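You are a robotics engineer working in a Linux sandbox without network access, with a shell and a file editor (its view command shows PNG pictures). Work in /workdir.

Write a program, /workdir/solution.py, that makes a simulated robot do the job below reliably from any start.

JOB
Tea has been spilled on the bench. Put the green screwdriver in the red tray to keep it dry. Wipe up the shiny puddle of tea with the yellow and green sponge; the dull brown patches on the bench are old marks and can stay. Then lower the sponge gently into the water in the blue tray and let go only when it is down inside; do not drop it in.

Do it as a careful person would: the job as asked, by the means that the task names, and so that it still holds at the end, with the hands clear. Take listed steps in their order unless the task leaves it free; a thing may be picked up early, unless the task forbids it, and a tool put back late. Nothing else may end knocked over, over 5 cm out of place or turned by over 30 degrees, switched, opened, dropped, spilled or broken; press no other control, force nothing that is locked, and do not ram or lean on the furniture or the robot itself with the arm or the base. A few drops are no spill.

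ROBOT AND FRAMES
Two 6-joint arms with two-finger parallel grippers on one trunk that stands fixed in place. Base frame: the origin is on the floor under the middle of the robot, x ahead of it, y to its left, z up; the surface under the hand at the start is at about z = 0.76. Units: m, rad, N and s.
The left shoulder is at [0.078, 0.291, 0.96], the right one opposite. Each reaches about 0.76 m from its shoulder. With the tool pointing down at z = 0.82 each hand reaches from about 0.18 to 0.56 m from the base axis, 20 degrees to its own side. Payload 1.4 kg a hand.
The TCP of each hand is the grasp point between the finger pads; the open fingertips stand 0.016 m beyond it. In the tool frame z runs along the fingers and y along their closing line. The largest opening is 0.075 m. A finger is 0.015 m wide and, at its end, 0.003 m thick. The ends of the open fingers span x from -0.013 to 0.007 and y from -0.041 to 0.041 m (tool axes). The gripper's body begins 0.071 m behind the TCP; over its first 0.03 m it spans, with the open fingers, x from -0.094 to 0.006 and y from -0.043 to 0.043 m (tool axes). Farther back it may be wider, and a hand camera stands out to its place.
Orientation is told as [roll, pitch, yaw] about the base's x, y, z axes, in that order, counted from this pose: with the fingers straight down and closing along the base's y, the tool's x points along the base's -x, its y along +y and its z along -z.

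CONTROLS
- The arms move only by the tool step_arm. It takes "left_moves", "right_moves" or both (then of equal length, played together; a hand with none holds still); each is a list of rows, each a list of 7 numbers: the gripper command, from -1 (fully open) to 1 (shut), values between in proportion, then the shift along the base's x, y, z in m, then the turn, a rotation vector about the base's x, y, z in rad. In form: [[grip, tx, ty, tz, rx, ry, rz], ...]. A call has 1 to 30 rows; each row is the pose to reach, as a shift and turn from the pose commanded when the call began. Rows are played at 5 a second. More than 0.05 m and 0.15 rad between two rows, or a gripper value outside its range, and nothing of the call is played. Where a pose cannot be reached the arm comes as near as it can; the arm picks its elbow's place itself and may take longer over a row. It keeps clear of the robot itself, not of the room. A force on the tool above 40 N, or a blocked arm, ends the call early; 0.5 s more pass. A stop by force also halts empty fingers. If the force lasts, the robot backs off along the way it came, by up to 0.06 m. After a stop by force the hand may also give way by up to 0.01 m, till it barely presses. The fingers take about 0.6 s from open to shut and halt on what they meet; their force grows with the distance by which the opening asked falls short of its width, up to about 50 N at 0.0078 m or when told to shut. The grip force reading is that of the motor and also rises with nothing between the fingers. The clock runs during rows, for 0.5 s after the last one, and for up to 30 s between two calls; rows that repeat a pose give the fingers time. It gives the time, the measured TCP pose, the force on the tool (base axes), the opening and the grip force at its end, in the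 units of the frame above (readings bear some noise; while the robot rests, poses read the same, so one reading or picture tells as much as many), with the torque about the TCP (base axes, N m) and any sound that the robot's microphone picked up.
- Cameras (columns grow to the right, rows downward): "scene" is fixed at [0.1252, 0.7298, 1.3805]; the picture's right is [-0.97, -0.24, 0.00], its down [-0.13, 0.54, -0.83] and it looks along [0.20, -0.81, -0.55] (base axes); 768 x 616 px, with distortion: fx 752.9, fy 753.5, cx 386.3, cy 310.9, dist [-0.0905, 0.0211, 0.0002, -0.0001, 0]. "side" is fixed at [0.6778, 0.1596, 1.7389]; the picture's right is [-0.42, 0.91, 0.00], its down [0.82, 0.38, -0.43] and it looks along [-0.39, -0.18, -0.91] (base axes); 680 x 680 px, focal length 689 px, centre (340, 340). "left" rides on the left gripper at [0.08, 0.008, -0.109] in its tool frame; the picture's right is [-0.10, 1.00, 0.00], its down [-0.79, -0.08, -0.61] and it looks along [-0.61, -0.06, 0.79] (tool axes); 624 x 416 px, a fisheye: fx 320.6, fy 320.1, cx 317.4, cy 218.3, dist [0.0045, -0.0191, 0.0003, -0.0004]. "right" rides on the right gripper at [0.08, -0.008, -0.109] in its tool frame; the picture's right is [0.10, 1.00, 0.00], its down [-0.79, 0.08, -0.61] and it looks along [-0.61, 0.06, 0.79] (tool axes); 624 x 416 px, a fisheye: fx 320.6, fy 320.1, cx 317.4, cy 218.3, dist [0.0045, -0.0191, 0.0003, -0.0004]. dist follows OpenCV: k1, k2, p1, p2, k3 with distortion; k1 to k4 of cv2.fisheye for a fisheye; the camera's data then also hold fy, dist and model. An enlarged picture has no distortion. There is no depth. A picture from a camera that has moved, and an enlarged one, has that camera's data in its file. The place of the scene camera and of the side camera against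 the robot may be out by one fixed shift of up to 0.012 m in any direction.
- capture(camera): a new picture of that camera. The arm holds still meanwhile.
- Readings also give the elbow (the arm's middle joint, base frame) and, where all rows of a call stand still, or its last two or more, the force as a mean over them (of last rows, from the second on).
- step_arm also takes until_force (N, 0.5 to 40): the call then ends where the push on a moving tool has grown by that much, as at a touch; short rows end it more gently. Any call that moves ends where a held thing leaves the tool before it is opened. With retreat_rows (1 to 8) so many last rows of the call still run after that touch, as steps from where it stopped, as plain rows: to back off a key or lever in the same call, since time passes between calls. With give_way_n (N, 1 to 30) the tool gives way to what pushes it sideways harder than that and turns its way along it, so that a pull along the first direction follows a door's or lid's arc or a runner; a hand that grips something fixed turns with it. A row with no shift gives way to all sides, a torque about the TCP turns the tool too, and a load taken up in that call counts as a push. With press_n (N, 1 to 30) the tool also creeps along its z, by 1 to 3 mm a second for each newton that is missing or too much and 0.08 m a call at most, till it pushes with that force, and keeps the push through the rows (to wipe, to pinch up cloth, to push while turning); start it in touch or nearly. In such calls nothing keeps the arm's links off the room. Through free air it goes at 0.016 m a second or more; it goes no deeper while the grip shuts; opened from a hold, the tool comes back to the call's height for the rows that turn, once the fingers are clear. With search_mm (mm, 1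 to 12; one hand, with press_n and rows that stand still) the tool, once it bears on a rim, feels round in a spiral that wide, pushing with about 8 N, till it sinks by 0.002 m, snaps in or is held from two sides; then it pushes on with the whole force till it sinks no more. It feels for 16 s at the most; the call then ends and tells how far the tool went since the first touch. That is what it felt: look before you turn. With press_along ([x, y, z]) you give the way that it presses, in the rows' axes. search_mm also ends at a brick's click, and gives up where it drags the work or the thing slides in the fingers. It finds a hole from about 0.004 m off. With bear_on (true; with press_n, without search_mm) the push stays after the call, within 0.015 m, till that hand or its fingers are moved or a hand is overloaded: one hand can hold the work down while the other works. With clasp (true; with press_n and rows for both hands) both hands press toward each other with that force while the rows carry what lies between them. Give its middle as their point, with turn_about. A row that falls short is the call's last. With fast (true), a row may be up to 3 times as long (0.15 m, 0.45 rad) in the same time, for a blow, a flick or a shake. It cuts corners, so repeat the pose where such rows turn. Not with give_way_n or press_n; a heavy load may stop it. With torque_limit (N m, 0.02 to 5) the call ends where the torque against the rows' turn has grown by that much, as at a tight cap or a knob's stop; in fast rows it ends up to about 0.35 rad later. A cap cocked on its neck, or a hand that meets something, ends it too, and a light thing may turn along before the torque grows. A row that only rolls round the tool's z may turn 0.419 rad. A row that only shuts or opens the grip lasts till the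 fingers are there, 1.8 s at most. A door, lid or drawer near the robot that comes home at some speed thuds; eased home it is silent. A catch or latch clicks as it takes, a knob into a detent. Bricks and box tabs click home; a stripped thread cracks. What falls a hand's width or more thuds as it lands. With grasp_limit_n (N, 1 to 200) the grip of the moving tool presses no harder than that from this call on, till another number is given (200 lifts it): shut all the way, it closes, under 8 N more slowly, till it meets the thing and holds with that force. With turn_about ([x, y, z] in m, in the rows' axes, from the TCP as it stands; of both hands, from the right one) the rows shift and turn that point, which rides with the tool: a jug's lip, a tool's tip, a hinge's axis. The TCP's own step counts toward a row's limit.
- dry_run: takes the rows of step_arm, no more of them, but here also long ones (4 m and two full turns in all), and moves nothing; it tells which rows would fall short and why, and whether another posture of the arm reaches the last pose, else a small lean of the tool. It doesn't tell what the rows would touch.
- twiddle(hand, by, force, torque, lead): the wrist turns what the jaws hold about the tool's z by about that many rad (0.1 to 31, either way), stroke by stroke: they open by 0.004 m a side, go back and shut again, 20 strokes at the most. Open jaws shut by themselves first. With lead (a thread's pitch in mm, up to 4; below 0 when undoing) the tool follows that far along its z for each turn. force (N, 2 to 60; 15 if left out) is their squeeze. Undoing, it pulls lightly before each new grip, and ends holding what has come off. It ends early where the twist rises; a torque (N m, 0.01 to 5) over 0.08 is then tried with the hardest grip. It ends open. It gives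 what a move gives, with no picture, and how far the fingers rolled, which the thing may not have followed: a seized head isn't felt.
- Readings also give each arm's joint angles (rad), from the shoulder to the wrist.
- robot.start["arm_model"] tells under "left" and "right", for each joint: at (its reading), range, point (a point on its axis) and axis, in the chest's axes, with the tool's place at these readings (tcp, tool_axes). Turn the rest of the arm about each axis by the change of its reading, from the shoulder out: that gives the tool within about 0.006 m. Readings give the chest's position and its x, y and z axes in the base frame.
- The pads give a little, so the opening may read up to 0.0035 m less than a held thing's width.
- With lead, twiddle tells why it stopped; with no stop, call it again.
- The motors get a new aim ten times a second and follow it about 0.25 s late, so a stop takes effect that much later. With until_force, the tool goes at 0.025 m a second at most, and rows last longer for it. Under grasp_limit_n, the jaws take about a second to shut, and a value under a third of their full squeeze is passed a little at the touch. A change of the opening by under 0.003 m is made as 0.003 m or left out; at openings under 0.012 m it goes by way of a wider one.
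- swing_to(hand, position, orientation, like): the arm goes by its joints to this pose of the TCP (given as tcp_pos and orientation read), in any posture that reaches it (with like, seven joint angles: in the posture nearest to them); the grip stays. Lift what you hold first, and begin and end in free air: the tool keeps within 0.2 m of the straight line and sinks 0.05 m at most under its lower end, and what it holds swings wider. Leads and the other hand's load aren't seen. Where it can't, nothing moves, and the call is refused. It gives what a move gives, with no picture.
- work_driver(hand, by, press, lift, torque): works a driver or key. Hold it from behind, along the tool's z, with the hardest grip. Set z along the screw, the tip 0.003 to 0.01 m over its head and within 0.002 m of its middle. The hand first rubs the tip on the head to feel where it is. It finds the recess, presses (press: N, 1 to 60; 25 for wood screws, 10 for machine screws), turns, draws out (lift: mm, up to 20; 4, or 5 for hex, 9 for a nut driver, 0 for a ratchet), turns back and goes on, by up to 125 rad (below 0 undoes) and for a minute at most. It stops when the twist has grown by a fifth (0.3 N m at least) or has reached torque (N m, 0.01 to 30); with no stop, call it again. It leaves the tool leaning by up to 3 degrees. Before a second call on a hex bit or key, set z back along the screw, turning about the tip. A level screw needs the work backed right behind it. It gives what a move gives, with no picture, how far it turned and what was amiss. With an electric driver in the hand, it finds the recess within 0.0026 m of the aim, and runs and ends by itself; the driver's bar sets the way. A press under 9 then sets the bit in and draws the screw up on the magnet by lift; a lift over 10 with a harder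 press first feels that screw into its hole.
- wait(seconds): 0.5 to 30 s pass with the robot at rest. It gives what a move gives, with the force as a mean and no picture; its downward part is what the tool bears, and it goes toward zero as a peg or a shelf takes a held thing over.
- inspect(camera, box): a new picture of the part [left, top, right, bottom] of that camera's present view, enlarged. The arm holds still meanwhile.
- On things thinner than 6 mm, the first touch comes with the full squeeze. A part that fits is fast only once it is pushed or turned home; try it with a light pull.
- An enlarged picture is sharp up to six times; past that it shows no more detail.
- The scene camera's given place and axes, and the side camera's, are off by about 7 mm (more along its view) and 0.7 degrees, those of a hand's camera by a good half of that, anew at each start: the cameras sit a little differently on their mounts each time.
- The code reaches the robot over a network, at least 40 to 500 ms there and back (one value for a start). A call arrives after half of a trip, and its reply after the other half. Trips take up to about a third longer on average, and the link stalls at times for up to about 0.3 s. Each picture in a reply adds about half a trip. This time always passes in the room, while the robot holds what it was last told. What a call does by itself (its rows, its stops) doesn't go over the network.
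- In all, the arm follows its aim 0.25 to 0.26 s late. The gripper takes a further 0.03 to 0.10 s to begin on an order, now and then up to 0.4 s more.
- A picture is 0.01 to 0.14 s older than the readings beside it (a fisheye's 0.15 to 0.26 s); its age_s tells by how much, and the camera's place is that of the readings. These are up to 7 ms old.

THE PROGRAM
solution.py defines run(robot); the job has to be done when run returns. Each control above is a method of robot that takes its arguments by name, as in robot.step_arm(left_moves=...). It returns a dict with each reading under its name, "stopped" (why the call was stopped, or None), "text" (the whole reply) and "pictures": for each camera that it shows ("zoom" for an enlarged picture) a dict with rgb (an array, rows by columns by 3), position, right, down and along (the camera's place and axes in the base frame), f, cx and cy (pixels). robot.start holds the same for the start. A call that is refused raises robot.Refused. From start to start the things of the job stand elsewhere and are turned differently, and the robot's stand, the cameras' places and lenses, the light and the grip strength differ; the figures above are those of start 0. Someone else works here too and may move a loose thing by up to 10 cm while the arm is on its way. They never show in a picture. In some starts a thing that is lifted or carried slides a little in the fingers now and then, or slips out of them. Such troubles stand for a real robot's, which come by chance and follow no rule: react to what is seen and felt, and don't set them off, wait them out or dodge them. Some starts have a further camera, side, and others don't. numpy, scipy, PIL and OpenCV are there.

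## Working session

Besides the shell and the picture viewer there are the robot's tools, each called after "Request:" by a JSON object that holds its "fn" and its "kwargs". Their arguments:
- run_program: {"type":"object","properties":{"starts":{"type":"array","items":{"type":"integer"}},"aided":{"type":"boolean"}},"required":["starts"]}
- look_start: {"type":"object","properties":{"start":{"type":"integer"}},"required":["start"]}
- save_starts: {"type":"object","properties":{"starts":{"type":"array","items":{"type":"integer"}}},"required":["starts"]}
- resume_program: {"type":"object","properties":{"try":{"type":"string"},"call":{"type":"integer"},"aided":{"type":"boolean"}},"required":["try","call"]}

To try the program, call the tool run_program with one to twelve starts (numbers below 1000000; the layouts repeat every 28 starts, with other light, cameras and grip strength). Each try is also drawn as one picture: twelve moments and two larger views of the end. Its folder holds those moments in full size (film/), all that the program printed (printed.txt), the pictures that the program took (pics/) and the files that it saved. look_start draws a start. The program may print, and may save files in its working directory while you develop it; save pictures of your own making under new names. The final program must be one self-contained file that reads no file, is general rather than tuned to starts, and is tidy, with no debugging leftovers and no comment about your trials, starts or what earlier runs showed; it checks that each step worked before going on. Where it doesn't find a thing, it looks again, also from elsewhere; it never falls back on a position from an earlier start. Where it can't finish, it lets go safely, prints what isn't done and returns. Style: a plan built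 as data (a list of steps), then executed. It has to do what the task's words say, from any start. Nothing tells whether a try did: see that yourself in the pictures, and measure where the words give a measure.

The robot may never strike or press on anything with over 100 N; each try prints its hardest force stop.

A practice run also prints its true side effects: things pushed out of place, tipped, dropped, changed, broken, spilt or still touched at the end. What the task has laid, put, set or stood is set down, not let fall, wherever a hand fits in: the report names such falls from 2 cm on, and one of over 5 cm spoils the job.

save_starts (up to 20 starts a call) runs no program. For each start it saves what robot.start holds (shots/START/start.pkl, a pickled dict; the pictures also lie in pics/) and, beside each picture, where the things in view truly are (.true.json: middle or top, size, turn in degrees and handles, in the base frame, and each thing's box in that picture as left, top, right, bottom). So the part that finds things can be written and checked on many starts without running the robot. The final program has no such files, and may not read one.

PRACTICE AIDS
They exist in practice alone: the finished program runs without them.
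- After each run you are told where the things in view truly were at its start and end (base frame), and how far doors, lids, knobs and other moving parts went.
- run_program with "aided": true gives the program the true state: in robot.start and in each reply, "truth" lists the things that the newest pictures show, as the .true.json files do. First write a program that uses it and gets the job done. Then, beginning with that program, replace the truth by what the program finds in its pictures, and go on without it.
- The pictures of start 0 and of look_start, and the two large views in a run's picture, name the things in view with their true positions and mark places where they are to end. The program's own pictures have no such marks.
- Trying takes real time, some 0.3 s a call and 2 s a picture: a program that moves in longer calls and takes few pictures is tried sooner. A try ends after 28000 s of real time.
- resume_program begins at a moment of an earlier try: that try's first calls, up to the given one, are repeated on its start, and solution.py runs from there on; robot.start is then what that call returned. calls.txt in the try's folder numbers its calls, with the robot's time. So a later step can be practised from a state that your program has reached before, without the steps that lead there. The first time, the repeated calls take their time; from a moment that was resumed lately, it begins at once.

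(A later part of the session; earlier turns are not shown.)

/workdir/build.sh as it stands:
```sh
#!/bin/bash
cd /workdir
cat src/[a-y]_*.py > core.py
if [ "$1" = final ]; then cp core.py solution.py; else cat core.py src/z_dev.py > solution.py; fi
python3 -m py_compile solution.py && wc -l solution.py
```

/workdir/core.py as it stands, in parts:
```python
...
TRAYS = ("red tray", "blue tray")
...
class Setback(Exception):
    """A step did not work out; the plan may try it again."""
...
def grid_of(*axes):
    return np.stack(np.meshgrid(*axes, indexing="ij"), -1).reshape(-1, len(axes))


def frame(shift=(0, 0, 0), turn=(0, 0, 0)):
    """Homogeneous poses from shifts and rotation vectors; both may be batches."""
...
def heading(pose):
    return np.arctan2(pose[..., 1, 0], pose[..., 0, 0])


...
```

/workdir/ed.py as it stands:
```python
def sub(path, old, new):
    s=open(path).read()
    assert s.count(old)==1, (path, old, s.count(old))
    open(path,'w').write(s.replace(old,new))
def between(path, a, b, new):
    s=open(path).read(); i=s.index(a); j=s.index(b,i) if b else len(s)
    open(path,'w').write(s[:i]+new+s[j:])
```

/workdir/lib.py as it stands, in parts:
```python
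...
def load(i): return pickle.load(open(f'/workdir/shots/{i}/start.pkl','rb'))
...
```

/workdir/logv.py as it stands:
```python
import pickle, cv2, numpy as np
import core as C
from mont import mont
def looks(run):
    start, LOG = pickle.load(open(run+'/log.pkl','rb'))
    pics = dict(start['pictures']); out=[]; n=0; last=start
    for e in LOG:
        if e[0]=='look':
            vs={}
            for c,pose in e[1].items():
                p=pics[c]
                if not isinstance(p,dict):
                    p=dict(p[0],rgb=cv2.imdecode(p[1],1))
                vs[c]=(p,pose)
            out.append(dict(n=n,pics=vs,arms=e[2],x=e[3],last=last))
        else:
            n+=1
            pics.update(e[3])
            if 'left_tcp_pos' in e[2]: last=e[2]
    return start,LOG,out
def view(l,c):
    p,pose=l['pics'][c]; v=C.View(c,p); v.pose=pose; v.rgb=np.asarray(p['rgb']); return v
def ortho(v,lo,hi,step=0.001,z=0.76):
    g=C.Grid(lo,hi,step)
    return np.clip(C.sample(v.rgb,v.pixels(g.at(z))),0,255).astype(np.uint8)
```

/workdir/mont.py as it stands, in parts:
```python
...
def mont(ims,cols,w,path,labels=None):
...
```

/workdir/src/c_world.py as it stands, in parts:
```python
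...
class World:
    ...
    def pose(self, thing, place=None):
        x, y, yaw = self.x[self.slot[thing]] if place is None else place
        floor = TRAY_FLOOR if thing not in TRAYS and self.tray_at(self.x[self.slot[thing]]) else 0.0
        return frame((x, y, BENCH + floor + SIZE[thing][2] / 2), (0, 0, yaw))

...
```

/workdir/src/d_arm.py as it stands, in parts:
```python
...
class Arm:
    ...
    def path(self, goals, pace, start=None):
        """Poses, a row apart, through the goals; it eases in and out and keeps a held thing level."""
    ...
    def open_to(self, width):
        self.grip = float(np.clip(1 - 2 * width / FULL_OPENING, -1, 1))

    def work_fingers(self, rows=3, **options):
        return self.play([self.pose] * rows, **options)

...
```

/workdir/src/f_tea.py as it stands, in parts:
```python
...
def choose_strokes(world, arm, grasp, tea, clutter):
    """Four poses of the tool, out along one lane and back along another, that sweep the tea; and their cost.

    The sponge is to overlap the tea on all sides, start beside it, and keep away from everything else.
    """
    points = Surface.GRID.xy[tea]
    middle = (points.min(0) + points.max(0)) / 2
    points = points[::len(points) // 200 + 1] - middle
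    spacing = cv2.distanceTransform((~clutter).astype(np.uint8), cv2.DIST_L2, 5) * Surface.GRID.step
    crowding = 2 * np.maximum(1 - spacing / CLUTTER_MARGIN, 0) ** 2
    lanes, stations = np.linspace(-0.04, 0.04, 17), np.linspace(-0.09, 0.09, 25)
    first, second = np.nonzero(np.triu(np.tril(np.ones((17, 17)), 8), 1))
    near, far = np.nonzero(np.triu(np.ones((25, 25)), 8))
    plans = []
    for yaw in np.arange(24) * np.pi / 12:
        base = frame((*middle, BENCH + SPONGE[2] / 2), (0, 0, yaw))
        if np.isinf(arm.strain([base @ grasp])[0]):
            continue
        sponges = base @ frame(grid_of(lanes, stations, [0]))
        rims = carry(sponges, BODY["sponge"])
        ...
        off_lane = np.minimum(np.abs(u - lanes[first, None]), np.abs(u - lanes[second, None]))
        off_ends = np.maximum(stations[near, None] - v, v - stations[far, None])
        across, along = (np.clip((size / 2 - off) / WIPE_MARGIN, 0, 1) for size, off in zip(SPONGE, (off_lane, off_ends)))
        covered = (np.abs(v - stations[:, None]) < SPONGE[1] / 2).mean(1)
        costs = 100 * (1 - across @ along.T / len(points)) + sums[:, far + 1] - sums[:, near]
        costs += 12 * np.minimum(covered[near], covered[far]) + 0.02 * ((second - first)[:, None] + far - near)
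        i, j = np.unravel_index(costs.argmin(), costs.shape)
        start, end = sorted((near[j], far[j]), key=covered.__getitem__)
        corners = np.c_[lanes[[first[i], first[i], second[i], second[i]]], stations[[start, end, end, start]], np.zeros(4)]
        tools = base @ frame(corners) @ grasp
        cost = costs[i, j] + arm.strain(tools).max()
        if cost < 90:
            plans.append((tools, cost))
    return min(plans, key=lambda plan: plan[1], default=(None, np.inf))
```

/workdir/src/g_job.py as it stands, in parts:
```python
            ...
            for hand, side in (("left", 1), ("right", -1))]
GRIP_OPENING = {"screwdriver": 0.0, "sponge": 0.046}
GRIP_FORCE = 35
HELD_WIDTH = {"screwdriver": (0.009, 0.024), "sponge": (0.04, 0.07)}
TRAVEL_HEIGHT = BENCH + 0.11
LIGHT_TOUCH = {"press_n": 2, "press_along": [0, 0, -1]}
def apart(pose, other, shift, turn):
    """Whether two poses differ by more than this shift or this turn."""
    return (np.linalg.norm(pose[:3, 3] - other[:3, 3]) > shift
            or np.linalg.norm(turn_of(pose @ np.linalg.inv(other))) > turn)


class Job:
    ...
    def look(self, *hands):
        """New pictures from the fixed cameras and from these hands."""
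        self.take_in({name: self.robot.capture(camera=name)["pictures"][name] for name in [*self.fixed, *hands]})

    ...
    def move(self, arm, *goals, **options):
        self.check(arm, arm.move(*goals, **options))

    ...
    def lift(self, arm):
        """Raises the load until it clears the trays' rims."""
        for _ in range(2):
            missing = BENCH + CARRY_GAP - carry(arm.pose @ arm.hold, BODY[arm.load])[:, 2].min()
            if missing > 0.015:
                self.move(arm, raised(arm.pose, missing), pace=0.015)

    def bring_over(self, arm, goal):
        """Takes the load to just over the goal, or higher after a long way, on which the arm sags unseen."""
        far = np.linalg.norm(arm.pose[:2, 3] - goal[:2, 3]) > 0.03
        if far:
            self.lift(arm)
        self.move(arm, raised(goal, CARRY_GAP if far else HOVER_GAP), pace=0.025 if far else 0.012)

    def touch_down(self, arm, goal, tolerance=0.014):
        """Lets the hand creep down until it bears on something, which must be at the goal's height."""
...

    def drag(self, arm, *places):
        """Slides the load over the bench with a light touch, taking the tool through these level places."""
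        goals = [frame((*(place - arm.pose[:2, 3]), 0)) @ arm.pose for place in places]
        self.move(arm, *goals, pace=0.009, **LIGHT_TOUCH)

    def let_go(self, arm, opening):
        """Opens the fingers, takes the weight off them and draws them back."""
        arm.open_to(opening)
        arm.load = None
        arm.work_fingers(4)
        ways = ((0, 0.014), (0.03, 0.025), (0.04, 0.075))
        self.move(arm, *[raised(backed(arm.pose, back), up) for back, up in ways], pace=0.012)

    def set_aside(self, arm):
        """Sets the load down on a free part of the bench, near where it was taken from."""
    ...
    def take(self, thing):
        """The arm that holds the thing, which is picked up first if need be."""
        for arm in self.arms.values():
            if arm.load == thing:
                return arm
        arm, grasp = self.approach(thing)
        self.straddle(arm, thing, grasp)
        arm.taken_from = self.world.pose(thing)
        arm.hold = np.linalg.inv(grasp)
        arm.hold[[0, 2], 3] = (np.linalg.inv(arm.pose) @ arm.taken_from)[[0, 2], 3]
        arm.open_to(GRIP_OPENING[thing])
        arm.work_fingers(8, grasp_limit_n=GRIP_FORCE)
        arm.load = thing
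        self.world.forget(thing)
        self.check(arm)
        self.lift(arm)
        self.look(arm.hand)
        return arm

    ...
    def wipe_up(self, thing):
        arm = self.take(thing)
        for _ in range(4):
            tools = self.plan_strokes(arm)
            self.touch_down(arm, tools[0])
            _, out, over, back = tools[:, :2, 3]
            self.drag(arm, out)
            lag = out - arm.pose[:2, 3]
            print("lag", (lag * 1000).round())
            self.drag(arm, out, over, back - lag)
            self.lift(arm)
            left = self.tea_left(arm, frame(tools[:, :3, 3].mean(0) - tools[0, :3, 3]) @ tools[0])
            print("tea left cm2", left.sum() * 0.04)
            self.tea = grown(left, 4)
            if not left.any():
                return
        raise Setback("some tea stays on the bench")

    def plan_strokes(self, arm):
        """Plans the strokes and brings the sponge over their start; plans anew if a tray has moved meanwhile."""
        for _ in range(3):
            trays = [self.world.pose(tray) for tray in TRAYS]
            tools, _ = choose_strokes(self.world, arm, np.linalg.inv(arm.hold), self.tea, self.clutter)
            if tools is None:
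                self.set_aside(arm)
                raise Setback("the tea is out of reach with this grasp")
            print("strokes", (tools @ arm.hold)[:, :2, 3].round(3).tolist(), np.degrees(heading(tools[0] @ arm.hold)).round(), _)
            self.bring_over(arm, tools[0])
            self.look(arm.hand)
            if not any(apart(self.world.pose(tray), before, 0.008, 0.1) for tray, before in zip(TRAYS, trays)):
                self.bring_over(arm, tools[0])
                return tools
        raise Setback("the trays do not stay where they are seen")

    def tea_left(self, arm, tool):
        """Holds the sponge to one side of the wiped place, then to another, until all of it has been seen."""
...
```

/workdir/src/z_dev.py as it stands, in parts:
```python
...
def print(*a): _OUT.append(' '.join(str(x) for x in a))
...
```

Request:
{"fn": "run_program", "kwargs": {"starts": [9,51,32,44,53,33], "aided": true}}

```text
start 9: the program ran to its end; ended at 248 s after 172 calls; force stops 0; side effects: none; picture: runs/012_start9/film.png
truly, at the start (base frame, m): terminal screwdriver middle [0.312, -0.235, 0.768], turned 90.0 degrees; tray reject top [0.64, -0.01, 0.763], turned 0.0 degrees; sponge middle [0.393, 0.234, 0.776]; TO TEST tray middle [0.706, 0.192, 0.78], turned 162.0 degrees; lead plug middle [0.428, -0.131, 0.764], turned to 0.0 degrees (shut 0.0, open 75.0); lead cable middle [0.441, -0.182, 0.763], turned to -0.0 degrees (shut 0.0, open 75.0); output lead middle [0.458, -0.217, 0.763], turned -141.0 degrees; rubber band middle [0.471, -0.229, 0.761], turned -90.0 degrees; wire offcut middle [0.44, -0.277, 0.761], turned -90.0 degrees; wire offcut middle [0.429, -0.291, 0.761], turned -90.0 degrees; wire offcut middle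 [0.452, -0.276, 0.761], turned -90.0 degrees; wire offcut middle [0.417, -0.312, 0.761], turned -90.0 degrees; lead plug middle [0.465, -0.301, 0.764], turned to -0.1 degrees (shut 0.0, open 75.0); crimping pliers middle [0.567, -0.17, 0.766], turned 12.0 degrees; lead plug middle [0.451, -0.337, 0.764], turned to -0.1 degrees (shut 0.0, open 75.0); crimping pliers handle middle [0.571, -0.198, 0.766], turned to 0.0 degrees (shut 0.0, open 32.0)
truly, at the end (base frame, m): terminal screwdriver middle [0.662, -0.006, 0.772], turned -2.0 degrees; tray reject top [0.64, -0.012, 0.763], turned 0.0 degrees; sponge middle [0.696, 0.195, 0.78]; TO TEST tray middle [0.706, 0.192, 0.78], turned 163.0 degrees; wire offcut middle [0.417, -0.312, 0.761], turned -90.0 degrees; wire offcut middle [0.429, -0.291, 0.761], turned -90.0 degrees; wire offcut middle [0.44, -0.277, 0.761], turned -90.0 degrees; lead plug middle [0.451, -0.337, 0.764], turned to -0.1 degrees (shut 0.0, open 75.0); wire offcut middle [0.452, -0.276, 0.761], turned -90.0 degrees; wired led driver middle [0.334, -0.499, 0.77], turned 15.0 degrees; wired led driver middle [0.369, -0.488, 0.77], turned 16.0 degrees; lead plug middle [0.465, -0.301, 0.764], turned to -0.1 degrees (shut 0.0, open 75.0); wired led driver middle [0.405, -0.477, 0.77], turned 16.0 degrees; terminal release button middle [0.332, -0.523, 0.779], slid to -0.0 (shut 0.0, open 0.002); terminal release button middle [0.368, -0.513, 0.779], slid to -0.0 (shut 0.0, open 0.002); wired led driver middle [0.436, -0.456, 0.77], turned 16.0 degrees
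truly, parts that move: lead plug turns from 0 (shut) to 75 (open) degrees: 0 at the start, 0 to 0 on the way, 0 at the end; lead cable turns from 0 (shut) to 75 (open) degrees: -0 at the start, -0.1 to -0 on the way, -0 at the end; lead plug turns from 0 (shut) to 75 (open) degrees: -0.1 at the start, -0.1 to -0.1 on the way, -0.1 at the end; lead plug turns from 0 (shut) to 75 (open) degrees: -0.1 at the start, -0.1 to -0.1 on the way, -0.1 at the end; crimping pliers handle turns from 0 (shut) to 32 (open) degrees: 0 at the start, 0 to 0 on the way, 0 at the end; lead cable turns from 0 (shut) to 75 (open) degrees: -0.1 at the start, -0.1 to -0.1 on the way, -0.1 at the end; lead cable turns from 0 (shut) to 75 (open) degrees: -0.1 at the start, -0.1 to -0.1 on the way, -0.1 at the end; lead cable turns from 0 (shut) to 75 (open) degrees: -0 at the start, -0 to -0 on the way, -0 at the end
Setback: the left hand was stopped (stopped in row 3 (left hand): the held thing left the  / Setback: the left hand was stopped (stopped in row 11 (left hand): the held thing left the / Setback: the left hand was stopped (stopped in row 10 (left hand): the held thing left the / Setback: the left hand was stopped (stopped in row 10 (left hand): the held thing left the / Setback: the left hand was stopped (stopped in row 10 (left hand): the held thing left the / Setback: the left hand was stopped (stopped in row 10 (left hand): the held thing left the / Not done: wipe up the tea with the sponge; lower the sponge into the water in the blue tra t [244.1]

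start 51: the program ran to its end; ended at 176 s after 116 calls; force stops 0; side effects: none; picture: runs/012_start51/film.png
truly, at the start (base frame, m): terminal screwdriver middle [0.349, -0.083, 0.768], turned 59.0 degrees; tray reject top [0.679, 0.043, 0.763], turned 177.0 degrees; sponge middle [0.39, 0.303, 0.776]; TO TEST tray middle [0.658, 0.238, 0.78], turned 10.0 degrees; lead plug middle [0.428, -0.081, 0.764], turned to 0.0 degrees (shut 0.0, open 75.0); lead cable middle [0.441, -0.132, 0.763], turned to -0.0 degrees (shut 0.0, open 75.0); output lead middle [0.458, -0.167, 0.763], turned -141.0 degrees; rubber band middle [0.471, -0.179, 0.761], turned -90.0 degrees; wire offcut middle [0.44, -0.227, 0.761], turned -90.0 degrees; wire offcut middle [0.429, -0.241, 0.761], turned -90.0 degrees; wire offcut middle [0.452, -0.226, 0.761], turned -90.0 degrees; wire offcut middle [0.417, -0.262, 0.761], turned -90.0 degrees; lead plug middle [0.465, -0.251, 0.764], turned to -0.1 degrees (shut 0.0, open 75.0); wire offcut middle [0.41, -0.306, 0.761], turned -90.0 degrees; lead plug middle [0.451, -0.287, 0.764], turned to -0.1 degrees (shut 0.0, open 75.0); crimping pliers middle [0.567, -0.12, 0.766], turned 12.0 degrees
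truly, at the end (base frame, m): terminal screwdriver middle [0.683, 0.023, 0.772], turned -149.0 degrees; tray reject top [0.686, 0.042, 0.763], turned 177.0 degrees; sponge middle [0.648, 0.235, 0.78]; TO TEST tray middle [0.658, 0.238, 0.78], turned 10.0 degrees; wired led driver middle [0.334, -0.449, 0.77], turned 15.0 degrees; wired led driver middle [0.369, -0.438, 0.77], turned 16.0 degrees; wire offcut middle [0.41, -0.306, 0.761], turned -90.0 degrees; terminal release button middle [0.332, -0.473, 0.779], slid to -0.0 (shut 0.0, open 0.002); terminal release button middle [0.368, -0.463, 0.779], slid to -0.0 (shut 0.0, open 0.002); wired led driver middle [0.405, -0.427, 0.77], turned 16.0 degrees; terminal release button middle [0.404, -0.452, 0.779], slid to -0.0 (shut 0.0, open 0.002); wire offcut middle [0.417, -0.262, 0.761], turned -90.0 degrees; wired led driver middle [0.436, -0.406, 0.77], turned 16.0 degrees; output lead middle [0.343, -0.49, 0.774], turned 15.0 degrees; output lead middle [0.379, -0.479, 0.774], turned 16.0 degrees; lead plug middle [0.451, -0.287, 0.764], turned to -0.1 degrees (shut 0.0, open 75.0)
truly, parts that move: lead plug turns from 0 (shut) to 75 (open) degrees: 0 at the start, 0 to 0 on the way, 0 at the end; lead cable turns from 0 (shut) to 75 (open) degrees: -0 at the start, -0 to -0 on the way, -0 at the end; lead plug turns from 0 (shut) to 75 (open) degrees: -0.1 at the start, -0.1 to -0.1 on the way, -0.1 at the end; lead plug turns from 0 (shut) to 75 (open) degrees: -0.1 at the start, -0.1 to -0.1 on the way, -0.1 at the end; terminal release button slides from 0 (shut) to 2 (open) mm: -0 at the start, -0 to -0 on the way, -0 at the end; lead plug turns from 0 (shut) to 75 (open) degrees: -0.1 at the start,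 -0.1 to 0 on the way, -0.1 at the end; crimping pliers handle turns from 0 (shut) to 32 (open) degrees: 0 at the start, 0 to 0 on the way, 0 at the end
tea left cm2 0.0 t [173.6]

start 32: the program ran to its end; ended at 148 s after 115 calls; force stops 0; side effects: none; picture: runs/012_start32/film.png
truly, at the start (base frame, m): terminal screwdriver middle [0.349, -0.191, 0.768], turned -31.0 degrees; tray reject top [0.64, -0.01, 0.763], turned 0.0 degrees; sponge middle [0.459, 0.18, 0.776]; TO TEST tray middle [0.649, 0.206, 0.78], turned 160.0 degrees; lead plug middle [0.428, -0.131, 0.764], turned to 0.0 degrees (shut 0.0, open 75.0); lead cable middle [0.441, -0.182, 0.763], turned to -0.0 degrees (shut 0.0, open 75.0); output lead middle [0.458, -0.217, 0.763], turned -141.0 degrees; rubber band middle [0.471, -0.229, 0.761], turned -90.0 degrees; wire offcut middle [0.44, -0.277, 0.761], turned -90.0 degrees; wire offcut middle [0.429, -0.291, 0.761], turned -90.0 degrees; wire offcut middle [0.452, -0.276, 0.761], turned -90.0 degrees; wire offcut middle [0.417, -0.312, 0.761], turned -90.0 degrees; lead plug middle [0.465, -0.301, 0.764], turned to -0.1 degrees (shut 0.0, open 75.0); crimping pliers middle [0.567, -0.17, 0.766], turned 12.0 degrees; wire offcut middle [0.41, -0.356, 0.761], turned -90.0 degrees; lead plug middle [0.451, -0.337, 0.764], turned to -0.1 degrees (shut 0.0, open 75.0)
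truly, at the end (base frame, m): terminal screwdriver middle [0.643, 0.015, 0.772], turned -16.0 degrees; tray reject top [0.632, -0.017, 0.763], turned 2.0 degrees; sponge middle [0.637, 0.217, 0.78]; TO TEST tray middle [0.649, 0.206, 0.78], turned 160.0 degrees; wire offcut middle [0.41, -0.356, 0.761], turned -90.0 degrees; wire offcut middle [0.417, -0.312, 0.761], turned -90.0 degrees; wire offcut middle [0.429, -0.291, 0.761], turned -90.0 degrees; lead plug middle [0.451, -0.337, 0.764], turned to -0.1 degrees (shut 0.0, open 75.0); wire offcut middle [0.44, -0.277, 0.761], turned -90.0 degrees; wired led driver middle [0.334, -0.499, 0.77], turned 15.0 degrees; wire offcut middle [0.452, -0.276, 0.761], turned -90.0 degrees; wired led driver middle [0.369, -0.488, 0.77], turned 16.0 degrees; lead plug middle [0.465, -0.301, 0.764], turned to -0.1 degrees (shut 0.0, open 75.0); wired led driver middle [0.405, -0.477, 0.77], turned 16.0 degrees; wired led driver middle [0.436, -0.456, 0.77], turned 16.0 degrees; terminal release button middle [0.368, -0.513, 0.779], slid to -0.0 (shut 0.0, open 0.002)
truly, parts that move: lead plug turns from 0 (shut) to 75 (open) degrees: 0 at the start, 0 to 0 on the way, 0 at the end; lead cable turns from 0 (shut) to 75 (open) degrees: -0 at the start, -0 to -0 on the way, -0 at the end; lead plug turns from 0 (shut) to 75 (open) degrees: -0.1 at the start, -0.1 to -0.1 on the way, -0.1 at the end; lead plug turns from 0 (shut) to 75 (open) degrees: -0.1 at the start, -0.1 to -0.1 on the way, -0.1 at the end; terminal release button slides from 0 (shut) to 2 (open) mm: -0 at the start, -0 to -0 on the way, -0 at the end; lead cable turns from 0 (shut) to 75 (open) degrees: -0 at the start, -0 to -0 on the way, -0 at the end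; lead cable turns from 0 (shut) to 75 (open) degrees: -0.1 at the start, -0.1 to -0.1 on the way, -0.1 at the end; crimping pliers handle turns from 0 (shut) to 32 (open) degrees: 0 at the start, 0 to 0 on the way, 0 at the end
tea left cm2 0.0 t [147.4]

start 44: the program ran to its end; ended at 153 s after 111 calls; force stops 0; side effects: none; picture: runs/012_start44/film.png
truly, at the start (base frame, m): terminal screwdriver middle [0.268, -0.102, 0.768], turned 162.0 degrees; tray reject top [0.537, 0.051, 0.763], turned -5.0 degrees; sponge middle [0.276, 0.262, 0.776]; TO TEST tray middle [0.459, 0.266, 0.78], turned -79.0 degrees; lead plug middle [0.328, -0.081, 0.764], turned to 0.0 degrees (shut 0.0, open 75.0); lead cable middle [0.341, -0.132, 0.763], turned to -0.0 degrees (shut 0.0, open 75.0); output lead middle [0.358, -0.167, 0.763], turned -141.0 degrees; rubber band middle [0.371, -0.179, 0.761], turned -90.0 degrees; wire offcut middle [0.34, -0.227, 0.761], turned -90.0 degrees; wire offcut middle [0.352, -0.226, 0.761], turned -90.0 degrees; wire offcut middle [0.329, -0.241, 0.761], turned -90.0 degrees; crimping pliers middle [0.467, -0.12, 0.766], turned 12.0 degrees; wire offcut middle [0.317, -0.262, 0.761], turned -90.0 degrees; crimping pliers handle middle [0.471, -0.148, 0.766], turned to 0.0 degrees (shut 0.0, open 32.0); lead plug middle [0.365, -0.251, 0.764], turned to -0.1 degrees (shut 0.0, open 75.0); lead plug middle [0.351, -0.287, 0.764], turned to -0.1 degrees (shut 0.0, open 75.0)
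truly, at the end (base frame, m): terminal screwdriver middle [0.56, 0.036, 0.772], turned -35.0 degrees; tray reject top [0.538, 0.051, 0.763], turned -5.0 degrees; sponge middle [0.455, 0.276, 0.78]; TO TEST tray middle [0.459, 0.266, 0.78], turned -79.0 degrees; wire offcut middle [0.31, -0.306, 0.761], turned -90.0 degrees; lead plug middle [0.351, -0.287, 0.764], turned to -0.1 degrees (shut 0.0, open 75.0); wire offcut middle [0.317, -0.262, 0.761], turned -90.0 degrees; wired led driver middle [0.336, -0.406, 0.77], turned 16.0 degrees; terminal release button middle [0.335, -0.431, 0.779], slid to -0.0 (shut 0.0, open 0.002); lead cable middle [0.373, -0.335, 0.763], turned to -0.1 degrees (shut 0.0, open 75.0); wired led driver middle [0.305, -0.427, 0.77], turned 16.0 degrees; lead cable middle [0.378, -0.302, 0.763], turned to -0.1 degrees (shut 0.0, open 75.0); wire offcut middle [0.329, -0.241, 0.761], turned -90.0 degrees; lead plug middle [0.375, -0.37, 0.764], turned to -0.0 degrees (shut 0.0, open 75.0); terminal release button middle [0.304, -0.452, 0.779], slid to -0.0 (shut 0.0, open 0.002); lead plug middle [0.365, -0.251, 0.764], turned to -0.1 degrees (shut 0.0, open 75.0)
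truly, parts that move: lead plug turns from 0 (shut) to 75 (open) degrees: 0 at the start, 0 to 0 on the way, 0 at the end; lead cable turns from 0 (shut) to 75 (open) degrees: -0 at the start, -0 to -0 on the way, -0 at the end; crimping pliers handle turns from 0 (shut) to 32 (open) degrees: 0 at the start, 0 to 0 on the way, 0 at the end; lead plug turns from 0 (shut) to 75 (open) degrees: -0.1 at the start, -0.1 to -0.1 on the way, -0.1 at the end; lead plug turns from 0 (shut) to 75 (open) degrees: -0.1 at the start, -0.1 to -0.1 on the way, -0.1 at the end; terminal release button slides from 0 (shut) to 2 (open) mm: -0 at the start, -0 to -0 on the way, -0 at the end; lead cable turns from 0 (shut) to 75 (open) degrees: -0.1 at the start, -0.1 to -0.1 on the way, -0.1 at the end; lead cable turns from 0 (shut) to 75 (open) degrees: -0.1 at the start, -0.1 to -0.1 on the way, -0.1 at the end
tea left cm2 0.0 t [151.7]

start 53: the program ran to its end; ended at 355 s after 183 calls; force stops 0; side effects: none; picture: runs/012_start53/film.png
truly, at the start (base frame, m): terminal screwdriver middle [0.298, -0.223, 0.768], turned 161.0 degrees; tray reject top [0.576, 0.032, 0.763], turned -172.0 degrees; sponge middle [0.35, 0.279, 0.776]; TO TEST tray middle [0.524, 0.261, 0.78], turned -72.0 degrees; lead plug middle [0.378, -0.081, 0.764], turned to 0.0 degrees (shut 0.0, open 75.0); lead cable middle [0.391, -0.132, 0.763], turned to -0.0 degrees (shut 0.0, open 75.0); output lead middle [0.408, -0.167, 0.763], turned -141.0 degrees; rubber band middle [0.421, -0.179, 0.761], turned -90.0 degrees; wire offcut middle [0.39, -0.227, 0.761], turned -90.0 degrees; wire offcut middle [0.402, -0.226, 0.761], turned -90.0 degrees; wire offcut middle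 [0.379, -0.241, 0.761], turned -90.0 degrees; wire offcut middle [0.367, -0.262, 0.761], turned -90.0 degrees; crimping pliers middle [0.517, -0.12, 0.766], turned 12.0 degrees; lead plug middle [0.415, -0.251, 0.764], turned to -0.1 degrees (shut 0.0, open 75.0); crimping pliers handle middle [0.521, -0.148, 0.766], turned to 0.0 degrees (shut 0.0, open 32.0); lead plug middle [0.401, -0.287, 0.764], turned to -0.1 degrees (shut 0.0, open 75.0)
truly, at the end (base frame, m): terminal screwdriver middle [0.555, 0.042, 0.772], turned 140.0 degrees; tray reject top [0.573, 0.03, 0.763], turned -172.0 degrees; sponge middle [0.521, 0.285, 0.78]; TO TEST tray middle [0.524, 0.261, 0.78], turned -72.0 degrees; wire offcut middle [0.36, -0.306, 0.761], turned -90.0 degrees; wired led driver middle [0.319, -0.438, 0.77], turned 16.0 degrees; wired led driver middle [0.355, -0.427, 0.77], turned 16.0 degrees; wired led driver middle [0.284, -0.449, 0.77], turned 15.0 degrees; terminal release button middle [0.318, -0.463, 0.779], slid to -0.0 (shut 0.0, open 0.002); wire offcut middle [0.367, -0.262, 0.761], turned -90.0 degrees; wired led driver middle [0.386, -0.406, 0.77], turned 16.0 degrees; terminal release button middle [0.354, -0.452, 0.779], slid to -0.0 (shut 0.0, open 0.002); terminal release button middle [0.385, -0.431, 0.779], slid to -0.0 (shut 0.0, open 0.002); terminal release button middle [0.282, -0.473, 0.779], slid to -0.0 (shut 0.0, open 0.002); lead plug middle [0.401, -0.287, 0.764], turned to -0.1 degrees (shut 0.0, open 75.0); wire offcut middle [0.379, -0.241, 0.761], turned -90.0 degrees
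truly, parts that move: lead plug turns from 0 (shut) to 75 (open) degrees: 0 at the start, 0 to 0 on the way, 0 at the end; lead cable turns from 0 (shut) to 75 (open) degrees: -0 at the start, -0.1 to -0 on the way, -0 at the end; lead plug turns from 0 (shut) to 75 (open) degrees: -0.1 at the start, -0.1 to -0.1 on the way, -0.1 at the end; crimping pliers handle turns from 0 (shut) to 32 (open) degrees: 0 at the start, 0 to 0 on the way, 0 at the end; lead plug turns from 0 (shut) to 75 (open) degrees: -0.1 at the start, -0.1 to -0.1 on the way, -0.1 at the end; terminal release button slides from 0 (shut) to 2 (open) mm: -0 at the start, -0 to -0 on the way, -0 at the end; lead plug turns from 0 (shut) to 75 (open) degrees: -0.1 at the start, -0.1 to 0 on the way, -0.1 at the end; lead cable turns from 0 (shut) to 75 (open) degrees: -0 at the start, -0 to -0 on the way, -0 at the end
Setback: the left hand was stopped (stopped in row 17 (left hand): the held thing left the / Setback: the left hand was stopped (stopped in row 17 (left hand): the held thing left the / Setback: the left hand was stopped (stopped in row 17 (left hand): the held thing left the / Setback: the left hand was stopped (stopped in row 17 (left hand): the held thing left the / Setback: the left hand was stopped (stopped in row 16 (left hand): the held thing left the / Setback: the left hand was stopped (stopped in row 17 (left hand): the held thing left the / Not done: wipe up the tea with the sponge; lower the sponge into the water in the blue tra t [348.1]

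start 33: the program ran to its end; ended at 166 s after 116 calls; force stops 0; side effects: none; picture: runs/012_start33/film.png
truly, at the start (base frame, m): terminal screwdriver middle [0.257, -0.089, 0.768], turned -122.0 degrees; tray reject top [0.54, 0.04, 0.763], turned 0.0 degrees; sponge middle [0.32, 0.165, 0.776]; TO TEST tray middle [0.549, 0.259, 0.78], turned 98.0 degrees; lead plug middle [0.328, -0.081, 0.764], turned to 0.0 degrees (shut 0.0, open 75.0); lead cable middle [0.341, -0.132, 0.763], turned to -0.0 degrees (shut 0.0, open 75.0); output lead middle [0.358, -0.167, 0.763], turned -141.0 degrees; rubber band middle [0.371, -0.179, 0.761], turned -90.0 degrees; wire offcut middle [0.34, -0.227, 0.761], turned -90.0 degrees; crimping pliers middle [0.467, -0.12, 0.766], turned 12.0 degrees; wire offcut middle [0.352, -0.226, 0.761], turned -90.0 degrees; wire offcut middle [0.329, -0.241, 0.761], turned -90.0 degrees; crimping pliers handle middle [0.471, -0.148, 0.766], turned to 0.0 degrees (shut 0.0, open 32.0); wire offcut middle [0.317, -0.262, 0.761], turned -90.0 degrees; lead plug middle [0.365, -0.251, 0.764], turned to -0.1 degrees (shut 0.0, open 75.0); lead plug middle [0.351, -0.287, 0.764], turned to -0.1 degrees (shut 0.0, open 75.0)
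truly, at the end (base frame, m): terminal screwdriver middle [0.555, 0.039, 0.772], turned -1.0 degrees; tray reject top [0.541, 0.044, 0.763], turned 0.0 degrees; sponge middle [0.553, 0.28, 0.78]; TO TEST tray middle [0.549, 0.259, 0.78], turned 98.0 degrees; wire offcut middle [0.31, -0.306, 0.761], turned -90.0 degrees; lead plug middle [0.351, -0.287, 0.764], turned to -0.1 degrees (shut 0.0, open 75.0); wired led driver middle [0.336, -0.406, 0.77], turned 16.0 degrees; wire offcut middle [0.317, -0.262, 0.761], turned -90.0 degrees; terminal release button middle [0.335, -0.431, 0.779], slid to -0.0 (shut 0.0, open 0.002); lead cable middle [0.373, -0.335, 0.763], turned to -0.1 degrees (shut 0.0, open 75.0); wired led driver middle [0.305, -0.427, 0.77], turned 16.0 degrees; lead plug middle [0.375, -0.37, 0.764], turned to -0.0 degrees (shut 0.0, open 75.0); lead cable middle [0.378, -0.302, 0.763], turned to -0.1 degrees (shut 0.0, open 75.0); terminal release button middle [0.304, -0.452, 0.779], slid to -0.0 (shut 0.0, open 0.002); wired led driver middle [0.269, -0.438, 0.77], turned 16.0 degrees; wire offcut middle [0.329, -0.241, 0.761], turned -90.0 degrees
truly, parts that move: lead plug turns from 0 (shut) to 75 (open) degrees: 0 at the start, 0 to 0 on the way, 0 at the end; lead cable turns from 0 (shut) to 75 (open) degrees: -0 at the start, -0.1 to -0 on the way, -0 at the end; crimping pliers handle turns from 0 (shut) to 32 (open) degrees: 0 at the start, 0 to 0 on the way, 0 at the end; lead plug turns from 0 (shut) to 75 (open) degrees: -0.1 at the start, -0.1 to -0.1 on the way, -0.1 at the end; lead plug turns from 0 (shut) to 75 (open) degrees: -0.1 at the start, -0.1 to -0.1 on the way, -0.1 at the end; terminal release button slides from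 0 (shut) to 2 (open) mm: -0 at the start, -0 to -0 on the way, -0 at the end; lead cable turns from 0 (shut) to 75 (open) degrees: -0.1 at the start, -0.1 to -0.1 on the way, -0.1 at the end; lead plug turns from 0 (shut) to 75 (open) degrees: -0 at the start, -0 to -0 on the way, -0 at the end
tea left cm2 0.0 t [164.7]
```

```bash
cd /workdir && cat > show.sh <<'EOF'
#!/bin/bash
sed "s/{'press_n': 2, 'press_along': \[0, 0, -1\]}/PRESS/; s/red:.*| \([lr]E\)/\1/; s/(stopped in row/(row/; s/; the commanded pose.*//; s/STOP stopped in row \([0-9]*\) ([a-z]* hand):/STOP \1/" runs/$1/dev.txt | cut -c1-${2:-170}
EOF
chmod +x show.sh; for r in 9 53; do echo == $r; ./show.sh 012_start$r | grep -m2 -B7 -A2 "Setback: the left"; done; echo; for r in 51 32 44 33; do ./show.sh 012_start$r | grep -B1 -A1 "^lag" | cut -c1-110; done
```

```text
== 9
  look #64 lE [0.9 0.1 2.1] [ 2. -1.  1.]
off [0.2 0.5 0.8]
   #65 t81.8 l x7 {'until_force': 18} p[0.3759, 0.2246, 0.7859] F[-1.2, 0.4, 2.2] w0.0749 g0.0  
  look #68 lE [0.9 0.1 2. ] [ 2. -0.  1.]
off [1.3 2.8 0.2]
   #69 t87.2 l x8 {'grasp_limit_n': 35} p[0.3766, 0.2248, 0.7846] F[-1.8, 0.2, 1.9] w0.0462 g5.7  
   #70 t88.9 l x8  p[0.3731, 0.2266, 0.811] F[0.7, -0.5, 0.4] w0.0462 g5.3 STOP 3 the held thing left the tool
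Setback: the left hand was stopped (row 3 (left hand): the held thing left the tool
   #71 t91.0 l x7  p[0.3706, 0.2276, 0.8667] F[-0.5, 0.8, -3.0] w0.0462 g5.6  
  look #75 rE [1.5 5.7 1.1] [  8. -10.  -3.] | held est [0.387 0.239 0.856] tilt [-1.  2.] true [0.386, 0.24, 0.855] 0.874 
--
   #80 t100.2 l x6  p[0.3878, 0.0444, 0.8412] F[0.2, 0.1, 1.8] w0.0462 g5.3  
   #81 t105.2 l x22 PRESS p[0.3892, 0.0433, 0.7846] F[-1.6, 2.5, 4.4] w0.0462 g6.4  
   #82 t106.9 l x5 PRESS p[0.3898, 0.0432, 0.7831] F[-2.1, 2.5, 5.7] w0.0462 g6.4  
touch [ 7. -5. -3.]
   #83 t110.3 l x14 PRESS p[0.415, -0.0495, 0.7828] F[-2.4, 6.2, 4.2] w0.0462 g6.4  
lag [ -3. -11.]
   #84 t113.1 l x18 PRESS p[0.4201, -0.052, 0.7887] F[-2.2, 2.9, 1.5] w0.0462 g5.8 STOP 11 the held thing left the tool
Setback: the left hand was stopped (row 11 (left hand): the held thing left the tool
   #85 t115.4 l x8  p[0.4145, -0.0456, 0.8595] F[-0.1, -0.7, -2.5] w0.0462 g5.5  
   #86 t116.8 l x4  p[0.4146, -0.0449, 0.8748] F[0.1, -0.3, -1.4] w0.0462 g6.0  
== 53
   #76 t132.2 l x22 PRESS p[0.3654, 0.1074, 0.7853] F[0.3, 0.3, 1.6] w0.0466 g6.7  
   #77 t134.1 l x5 PRESS p[0.3657, 0.1072, 0.7829] F[-1.1, -0.3, 3.2] w0.0466 g6.8  
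   #78 t136.1 l x5 PRESS p[0.3657, 0.1071, 0.7824] F[-0.1, -0.3, 5.6] w0.0468 g7.4  
touch [ 1. -2. -2.]
   #79 t140.1 l x15 PRESS p[0.3904, 0.0136, 0.7832] F[-5.2, 5.8, 3.7] w0.0466 g6.5  
lag [  4. -13.]
   #80 t144.4 l x19 PRESS p[0.3881, 0.0393, 0.7843] F[-5.8, 3.1, 1.5] w0.0466 g7.0 STOP 17 the held thing left the tool
Setback: the left hand was stopped (row 17 (left hand): the held thing left the tool
   #81 t147.1 l x9  p[0.3824, 0.046, 0.8644] F[-1.0, 0.7, -3.0] w0.0465 g6.3  
  look #85 rE [-0.1 -2.1 -0.4] [3. 3. 2.] | held est [0.387 0.047 0.857] tilt [-1.  9.] true [0.381, 0.041, 0.856] 0.877 
--
   #91 t164.4 l x22 PRESS p[0.3672, 0.114, 0.7874] F[-1.4, -0.1, 1.5] w0.0465 g6.8  
   #92 t166.6 l x6 PRESS p[0.3673, 0.1138, 0.7828] F[-0.7, -0.3, 4.1] w0.0466 g7.0  
   #93 t168.5 l x5 PRESS p[0.3675, 0.1133, 0.7816] F[0.1, -0.2, 3.9] w0.0468 g7.0  
touch [ 1.  2. -2.]
   #94 t172.5 l x15 PRESS p[0.3922, 0.0147, 0.7819] F[-4.8, 6.1, 4.3] w0.0466 g6.6  
lag [  3. -12.]
   #95 t176.7 l x19 PRESS p[0.3911, 0.0408, 0.7868] F[-4.2, 3.3, 2.1] w0.0466 g6.9 STOP 17 the held thing left the tool
Setback: the left hand was stopped (row 17 (left hand): the held thing left the tool
   #96 t179.5 l x9  p[0.3838, 0.0478, 0.861] F[0.6, -0.1, -3.4] w0.0465 g6.6  
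  look #100 rE [ 0.  -2.  -0.4] [3. 2. 2.] | held est [0.388 0.048 0.854] tilt [-2. 10.] true [0.383, 0.043, 0.853] 0.874 

   #83 t126.4 l x14 PRESS p[0.4019, 0.0131, 0.784] F[-1.5, 5.0, 4.9] w0.0458 g6.0  
lag [-10.  -7.]
   #84 t131.0 l x19 PRESS p[0.4499, 0.0723, 0.7794] F[0.2, -4.1, 5.2] w0.0458 g6.0  
   #82 t106.6 l x14 PRESS p[0.4299, -0.0317, 0.7802] F[-2.3, 6.2, 4.6] w0.0467 g5.7  
lag [-10. -12.]
   #83 t111.2 l x19 PRESS p[0.4277, -0.0013, 0.7714] F[-0.3, -7.5, 5.4] w0.0462 g3.7  
   #79 t108.5 l x15 PRESS p[0.333, -0.001, 0.7829] F[-4.2, 7.4, 4.1] w0.0448 g7.7  
lag [  2. -13.]
   #80 t113.5 l x19 PRESS p[0.3389, 0.0529, 0.7806] F[1.1, -7.8, 7.5] w0.0456 g4.0  
   #84 t122.2 l x15 PRESS p[0.3297, 0.0034, 0.7806] F[-2.7, 5.7, 4.9] w0.0455 g6.9  
lag [ -4. -13.]
   #85 t126.9 l x20 PRESS p[0.3388, 0.059, 0.7774] F[-0.1, -7.4, 6.2] w0.0452 g4.1  
```

```bash
cd /workdir && cat > tmp/t_wipe.py <<'EOF'
import pickle, numpy as np, sys
for run in sys.argv[1:]:
    s,L=pickle.load(open('runs/'+run+'/log.pkl','rb')); n=0; print(run); prev=None; on=0
    for e in L:
        if e[0]=='look': continue
        n+=1
        if e[0]!='step_arm' or 'left_moves' not in e[1]: continue
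        rows=np.array(e[1]['left_moves']); d=e[2]
        t=[t for t in d.get('truth') or [] if t['name']=='sponge']
        line=f"{n} x{len(rows)} d{(rows[-1,1:4]*1000).round()} p{d['left_tcp_pos']} o{np.degrees(d['left_orientation']).round()} q{np.round(d['left_joint angles'],2)[[0,1,3,4,5,6]]} M{d['left_moment']} w{d['left_width']}"+(f" true {t[0]['centre']} top {t[0]['top_z']}" if t else '')
        wipe='press_n' in e[1] and np.abs(rows[:,1:3]).max()>0.02
        if wipe and not on: print(prev)
        if wipe or on: print(line)
        on=wipe; prev=line
EOF
python3 tmp/t_wipe.py 012_start32 012_start44 012_start51
```

```text
012_start32
81 x22 d[0. 0. 0.] p[0.4241, 0.0564, 0.7798] o[  2. -34.   1.] q[0.68 0.62 1.9  0.16 1.96 0.61] M[-0.01, 0.05, 0.01] w0.0466 true [0.432, 0.048, 0.776] top 0.793
82 x14 d[  -4. -100.    0.] p[0.4299, -0.0317, 0.7802] o[  4. -36.   0.] q[0.84 0.84 1.5  0.42 2.07 0.77] M[-0.05, -0.03, -0.05] w0.0467 true [0.44, -0.036, 0.776] top 0.793
83 x19 d[-15. 105.   0.] p[0.4277, -0.0013, 0.7714] o[-14. -39.   7.] q[ 0.74  0.67  1.97 -0.15  1.88  0.67] M[-0.11, 0.01, 0.06] w0.0462 true [0.434, -0.018, 0.777] top 0.8
84 x10 d[  0.   0. 108.] p[0.4008, 0.0659, 0.8316] o[  3. -32.  -0.] q[0.7  0.45 1.92 0.36 1.96 0.63] M[-0.13, 0.02, 0.0] w0.0466 true [0.408, 0.056, 0.824] top 0.843
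012_start44
78 x5 d[0. 0. 0.] p[0.3382, 0.0964, 0.783] o[ 0. -3.  3.] q[0.57 0.6  1.86 0.64 1.6  0.63] M[0.12, 0.0, -0.02] w0.0448 true [0.338, 0.103, 0.776] top 0.792
79 x15 d[  -4. -110.    0.] p[0.333, -0.001, 0.7829] o[ 2. -2.  3.] q[0.78 0.82 1.48 0.85 1.62 0.83] M[-0.03, -0.1, 0.0] w0.0448 true [0.335, 0.011, 0.776] top 0.793
80 x19 d[-10. 112.   0.] p[0.3389, 0.0529, 0.7806] o[-10.  -5.   4.] q[0.61 0.59 1.9  0.48 1.48 0.68] M[-0.02, 0.08, 0.06] w0.0456 true [0.34, 0.054, 0.777] top 0.797
81 x9 d[ 0.  0. 96.] p[0.3184, 0.0985, 0.8503] o[ 0. -1.  4.] q[0.59 0.44 1.82 0.88 1.59 0.65] M[-0.09, -0.01, 0.05] w0.0458 true [0.317, 0.103, 0.841] top 0.859
012_start51
82 x5 d[ 0. -0.  0.] p[0.426, 0.103, 0.7835] o[  0. -38. -18.] q[ 0.53  0.48  2.2  -0.2   1.72  0.18] M[-0.01, 0.06, 0.04] w0.046 true [0.446, 0.1, 0.776] top 0.792
83 x14 d[-34. -97.   0.] p[0.4019, 0.0131, 0.784] o[  2. -40. -18.] q[ 0.79  0.58  2.04 -0.1   1.91  0.38] M[0.02, -0.05, -0.04] w0.0458 true [0.425, 0.014, 0.776] top 0.793
84 x19 d[46. 96.  0.] p[0.4499, 0.0723, 0.7794] o[ -5. -43. -17.] q[ 0.54  0.57  2.14 -0.32  1.65  0.18] M[-0.05, 0.11, -0.02] w0.0458 true [0.469, 0.063, 0.776] top 0.795
85 x9 d[ 0.  0. 95.] p[0.428, 0.1055, 0.8409] o[  1. -36. -19.] q[0.52 0.34 2.09 0.1  1.7  0.16] M[-0.07, -0.01, -0.02] w0.0458 true [0.446, 0.101, 0.829] top 0.847
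```

```bash
cd /workdir && python3 - <<'EOF'
from ed import *
G='src/g_job.py'
sub(G, '''GRIP_OPENING = {"screwdriver": 0.0, "sponge": 0.046}
GRIP_FORCE = 35
HELD_WIDTH = {"screwdriver": (0.009, 0.024), "sponge": (0.04, 0.07)}
''', '''GRIP_FORCE = {"screwdriver": 35, "sponge": 7}
HELD_WIDTH = {"screwdriver": (0.009, 0.024), "sponge": (0.015, 0.07)}
''')
sub(G, '''        arm.open_to(GRIP_OPENING[thing])
        arm.work_fingers(8, grasp_limit_n=GRIP_FORCE)
''', '''        arm.open_to(0)
        arm.work_fingers(8, grasp_limit_n=GRIP_FORCE[thing])
''')
between(G, '    def drag(', '    def let_go', '''    def stroke(self, arm, start, end):
        """Drags the load over the bench with a light touch.  The soft arm lags: that is made up, then eased off."""
        def drag(*shifts):
            self.move(arm, *[frame((*shift, 0)) @ arm.pose for shift in shifts], pace=0.009, **LIGHT_TOUCH)

        self.touch_down(arm, start)
        drag(end[:2, 3] - arm.pose[:2, 3])
        lag = end[:2, 3] - arm.pose[:2, 3]
        print("lag", (lag * 1000).round())
        drag(lag, lag, lag, -0.1 * (end - start)[:2, 3])
        self.lift(arm)

''')
between(G, '''            tools = self.plan_strokes(arm)
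''', '''            print("tea left''', '''            strokes = self.plan_strokes(arm)
            for start, end in strokes:
                self.bring_over(arm, start)
                self.stroke(arm, start, end)
            left = self.tea_left(arm, frame((end - start)[:3, 3] / 2) @ start)
''')
between(G, '''            tools, _ = choose_strokes''', '''        raise Setback("the trays do not''', '''            strokes, _ = choose_strokes(self.world, arm, np.linalg.inv(arm.hold), self.tea, self.clutter)
            if strokes is None:
                self.set_aside(arm)
                raise Setback("the tea is out of reach with this grasp")
            print("strokes", (strokes @ arm.hold)[..., :2, 3].round(3).tolist(), np.degrees(heading(strokes[0, 0] @ arm.hold)).round(), _)
            self.bring_over(arm, strokes[0, 0])
            self.look(arm.hand)
            if not any(apart(self.world.pose(tray), before, 0.008, 0.1) for tray, before in zip(TRAYS, trays)):
                return strokes
''')
F='src/f_tea.py'
sub(F, '''Four poses of the tool, out along one lane and back along another, that sweep the tea; and their cost.''', '''The tool's poses at the start and end of two strokes, side by side, that sweep the tea; and their cost.''')
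sub(F, '''        corners = np.c_[lanes[[first[i], first[i], second[i], second[i]]], stations[[start, end, end, start]], np.zeros(4)]
        tools = base @ frame(corners) @ grasp
''', '''        tools = base @ frame(grid_of(lanes[[first[i], second[i]]], stations[[start, end]], [0])) @ grasp
''')
sub(F, "plans.append((tools, cost))", "plans.append((tools.reshape(2, 2, 4, 4), cost))")
sub(F, "np.triu(np.tril(np.ones((17, 17)), 8), 1)", "np.triu(np.tril(np.ones((17, 17)), 8), 2)")
EOF
./build.sh
cat > tmp/t_held.py <<'EOF'
import sys; sys.path.insert(0,'/workdir')
from logv import *
thing=sys.argv[1]; N=int(sys.argv[2]); ims=[];lab=[]
for run in sys.argv[3:]:
    s,L,ls=looks('runs/'+run); row=[]
    for l in ls:
        for h,(pose,hold,load) in l['arms'].items():
            if load==thing and h in l['pics']:
                v=view(l,h); im=v.rgb[90:330,170:430] if thing=='screwdriver' else v.rgb[20:400,90:510]
                row.append(((255*(im/255.)**0.7).astype(np.uint8),f"{run[9:]} {l['n']}"))
    idx=np.unique(np.linspace(0,len(row)-1,N).round().astype(int)) if row else []
    row=[row[i] for i in idx]; row+=[(np.zeros((240,260,3),np.uint8),'')]*(N-len(row))
    ims+=[r[0] for r in row]; lab+=[r[1] for r in row]
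mont(ims,2*N,190,'tmp/m1.png',lab)
EOF
python3 tmp/t_held.py screwdriver 4 009_start14 009_start19 009_start2 012_start9 012_start51 012_start32 012_start44 012_start53 012_start33
```

```text
1372 solution.py
```

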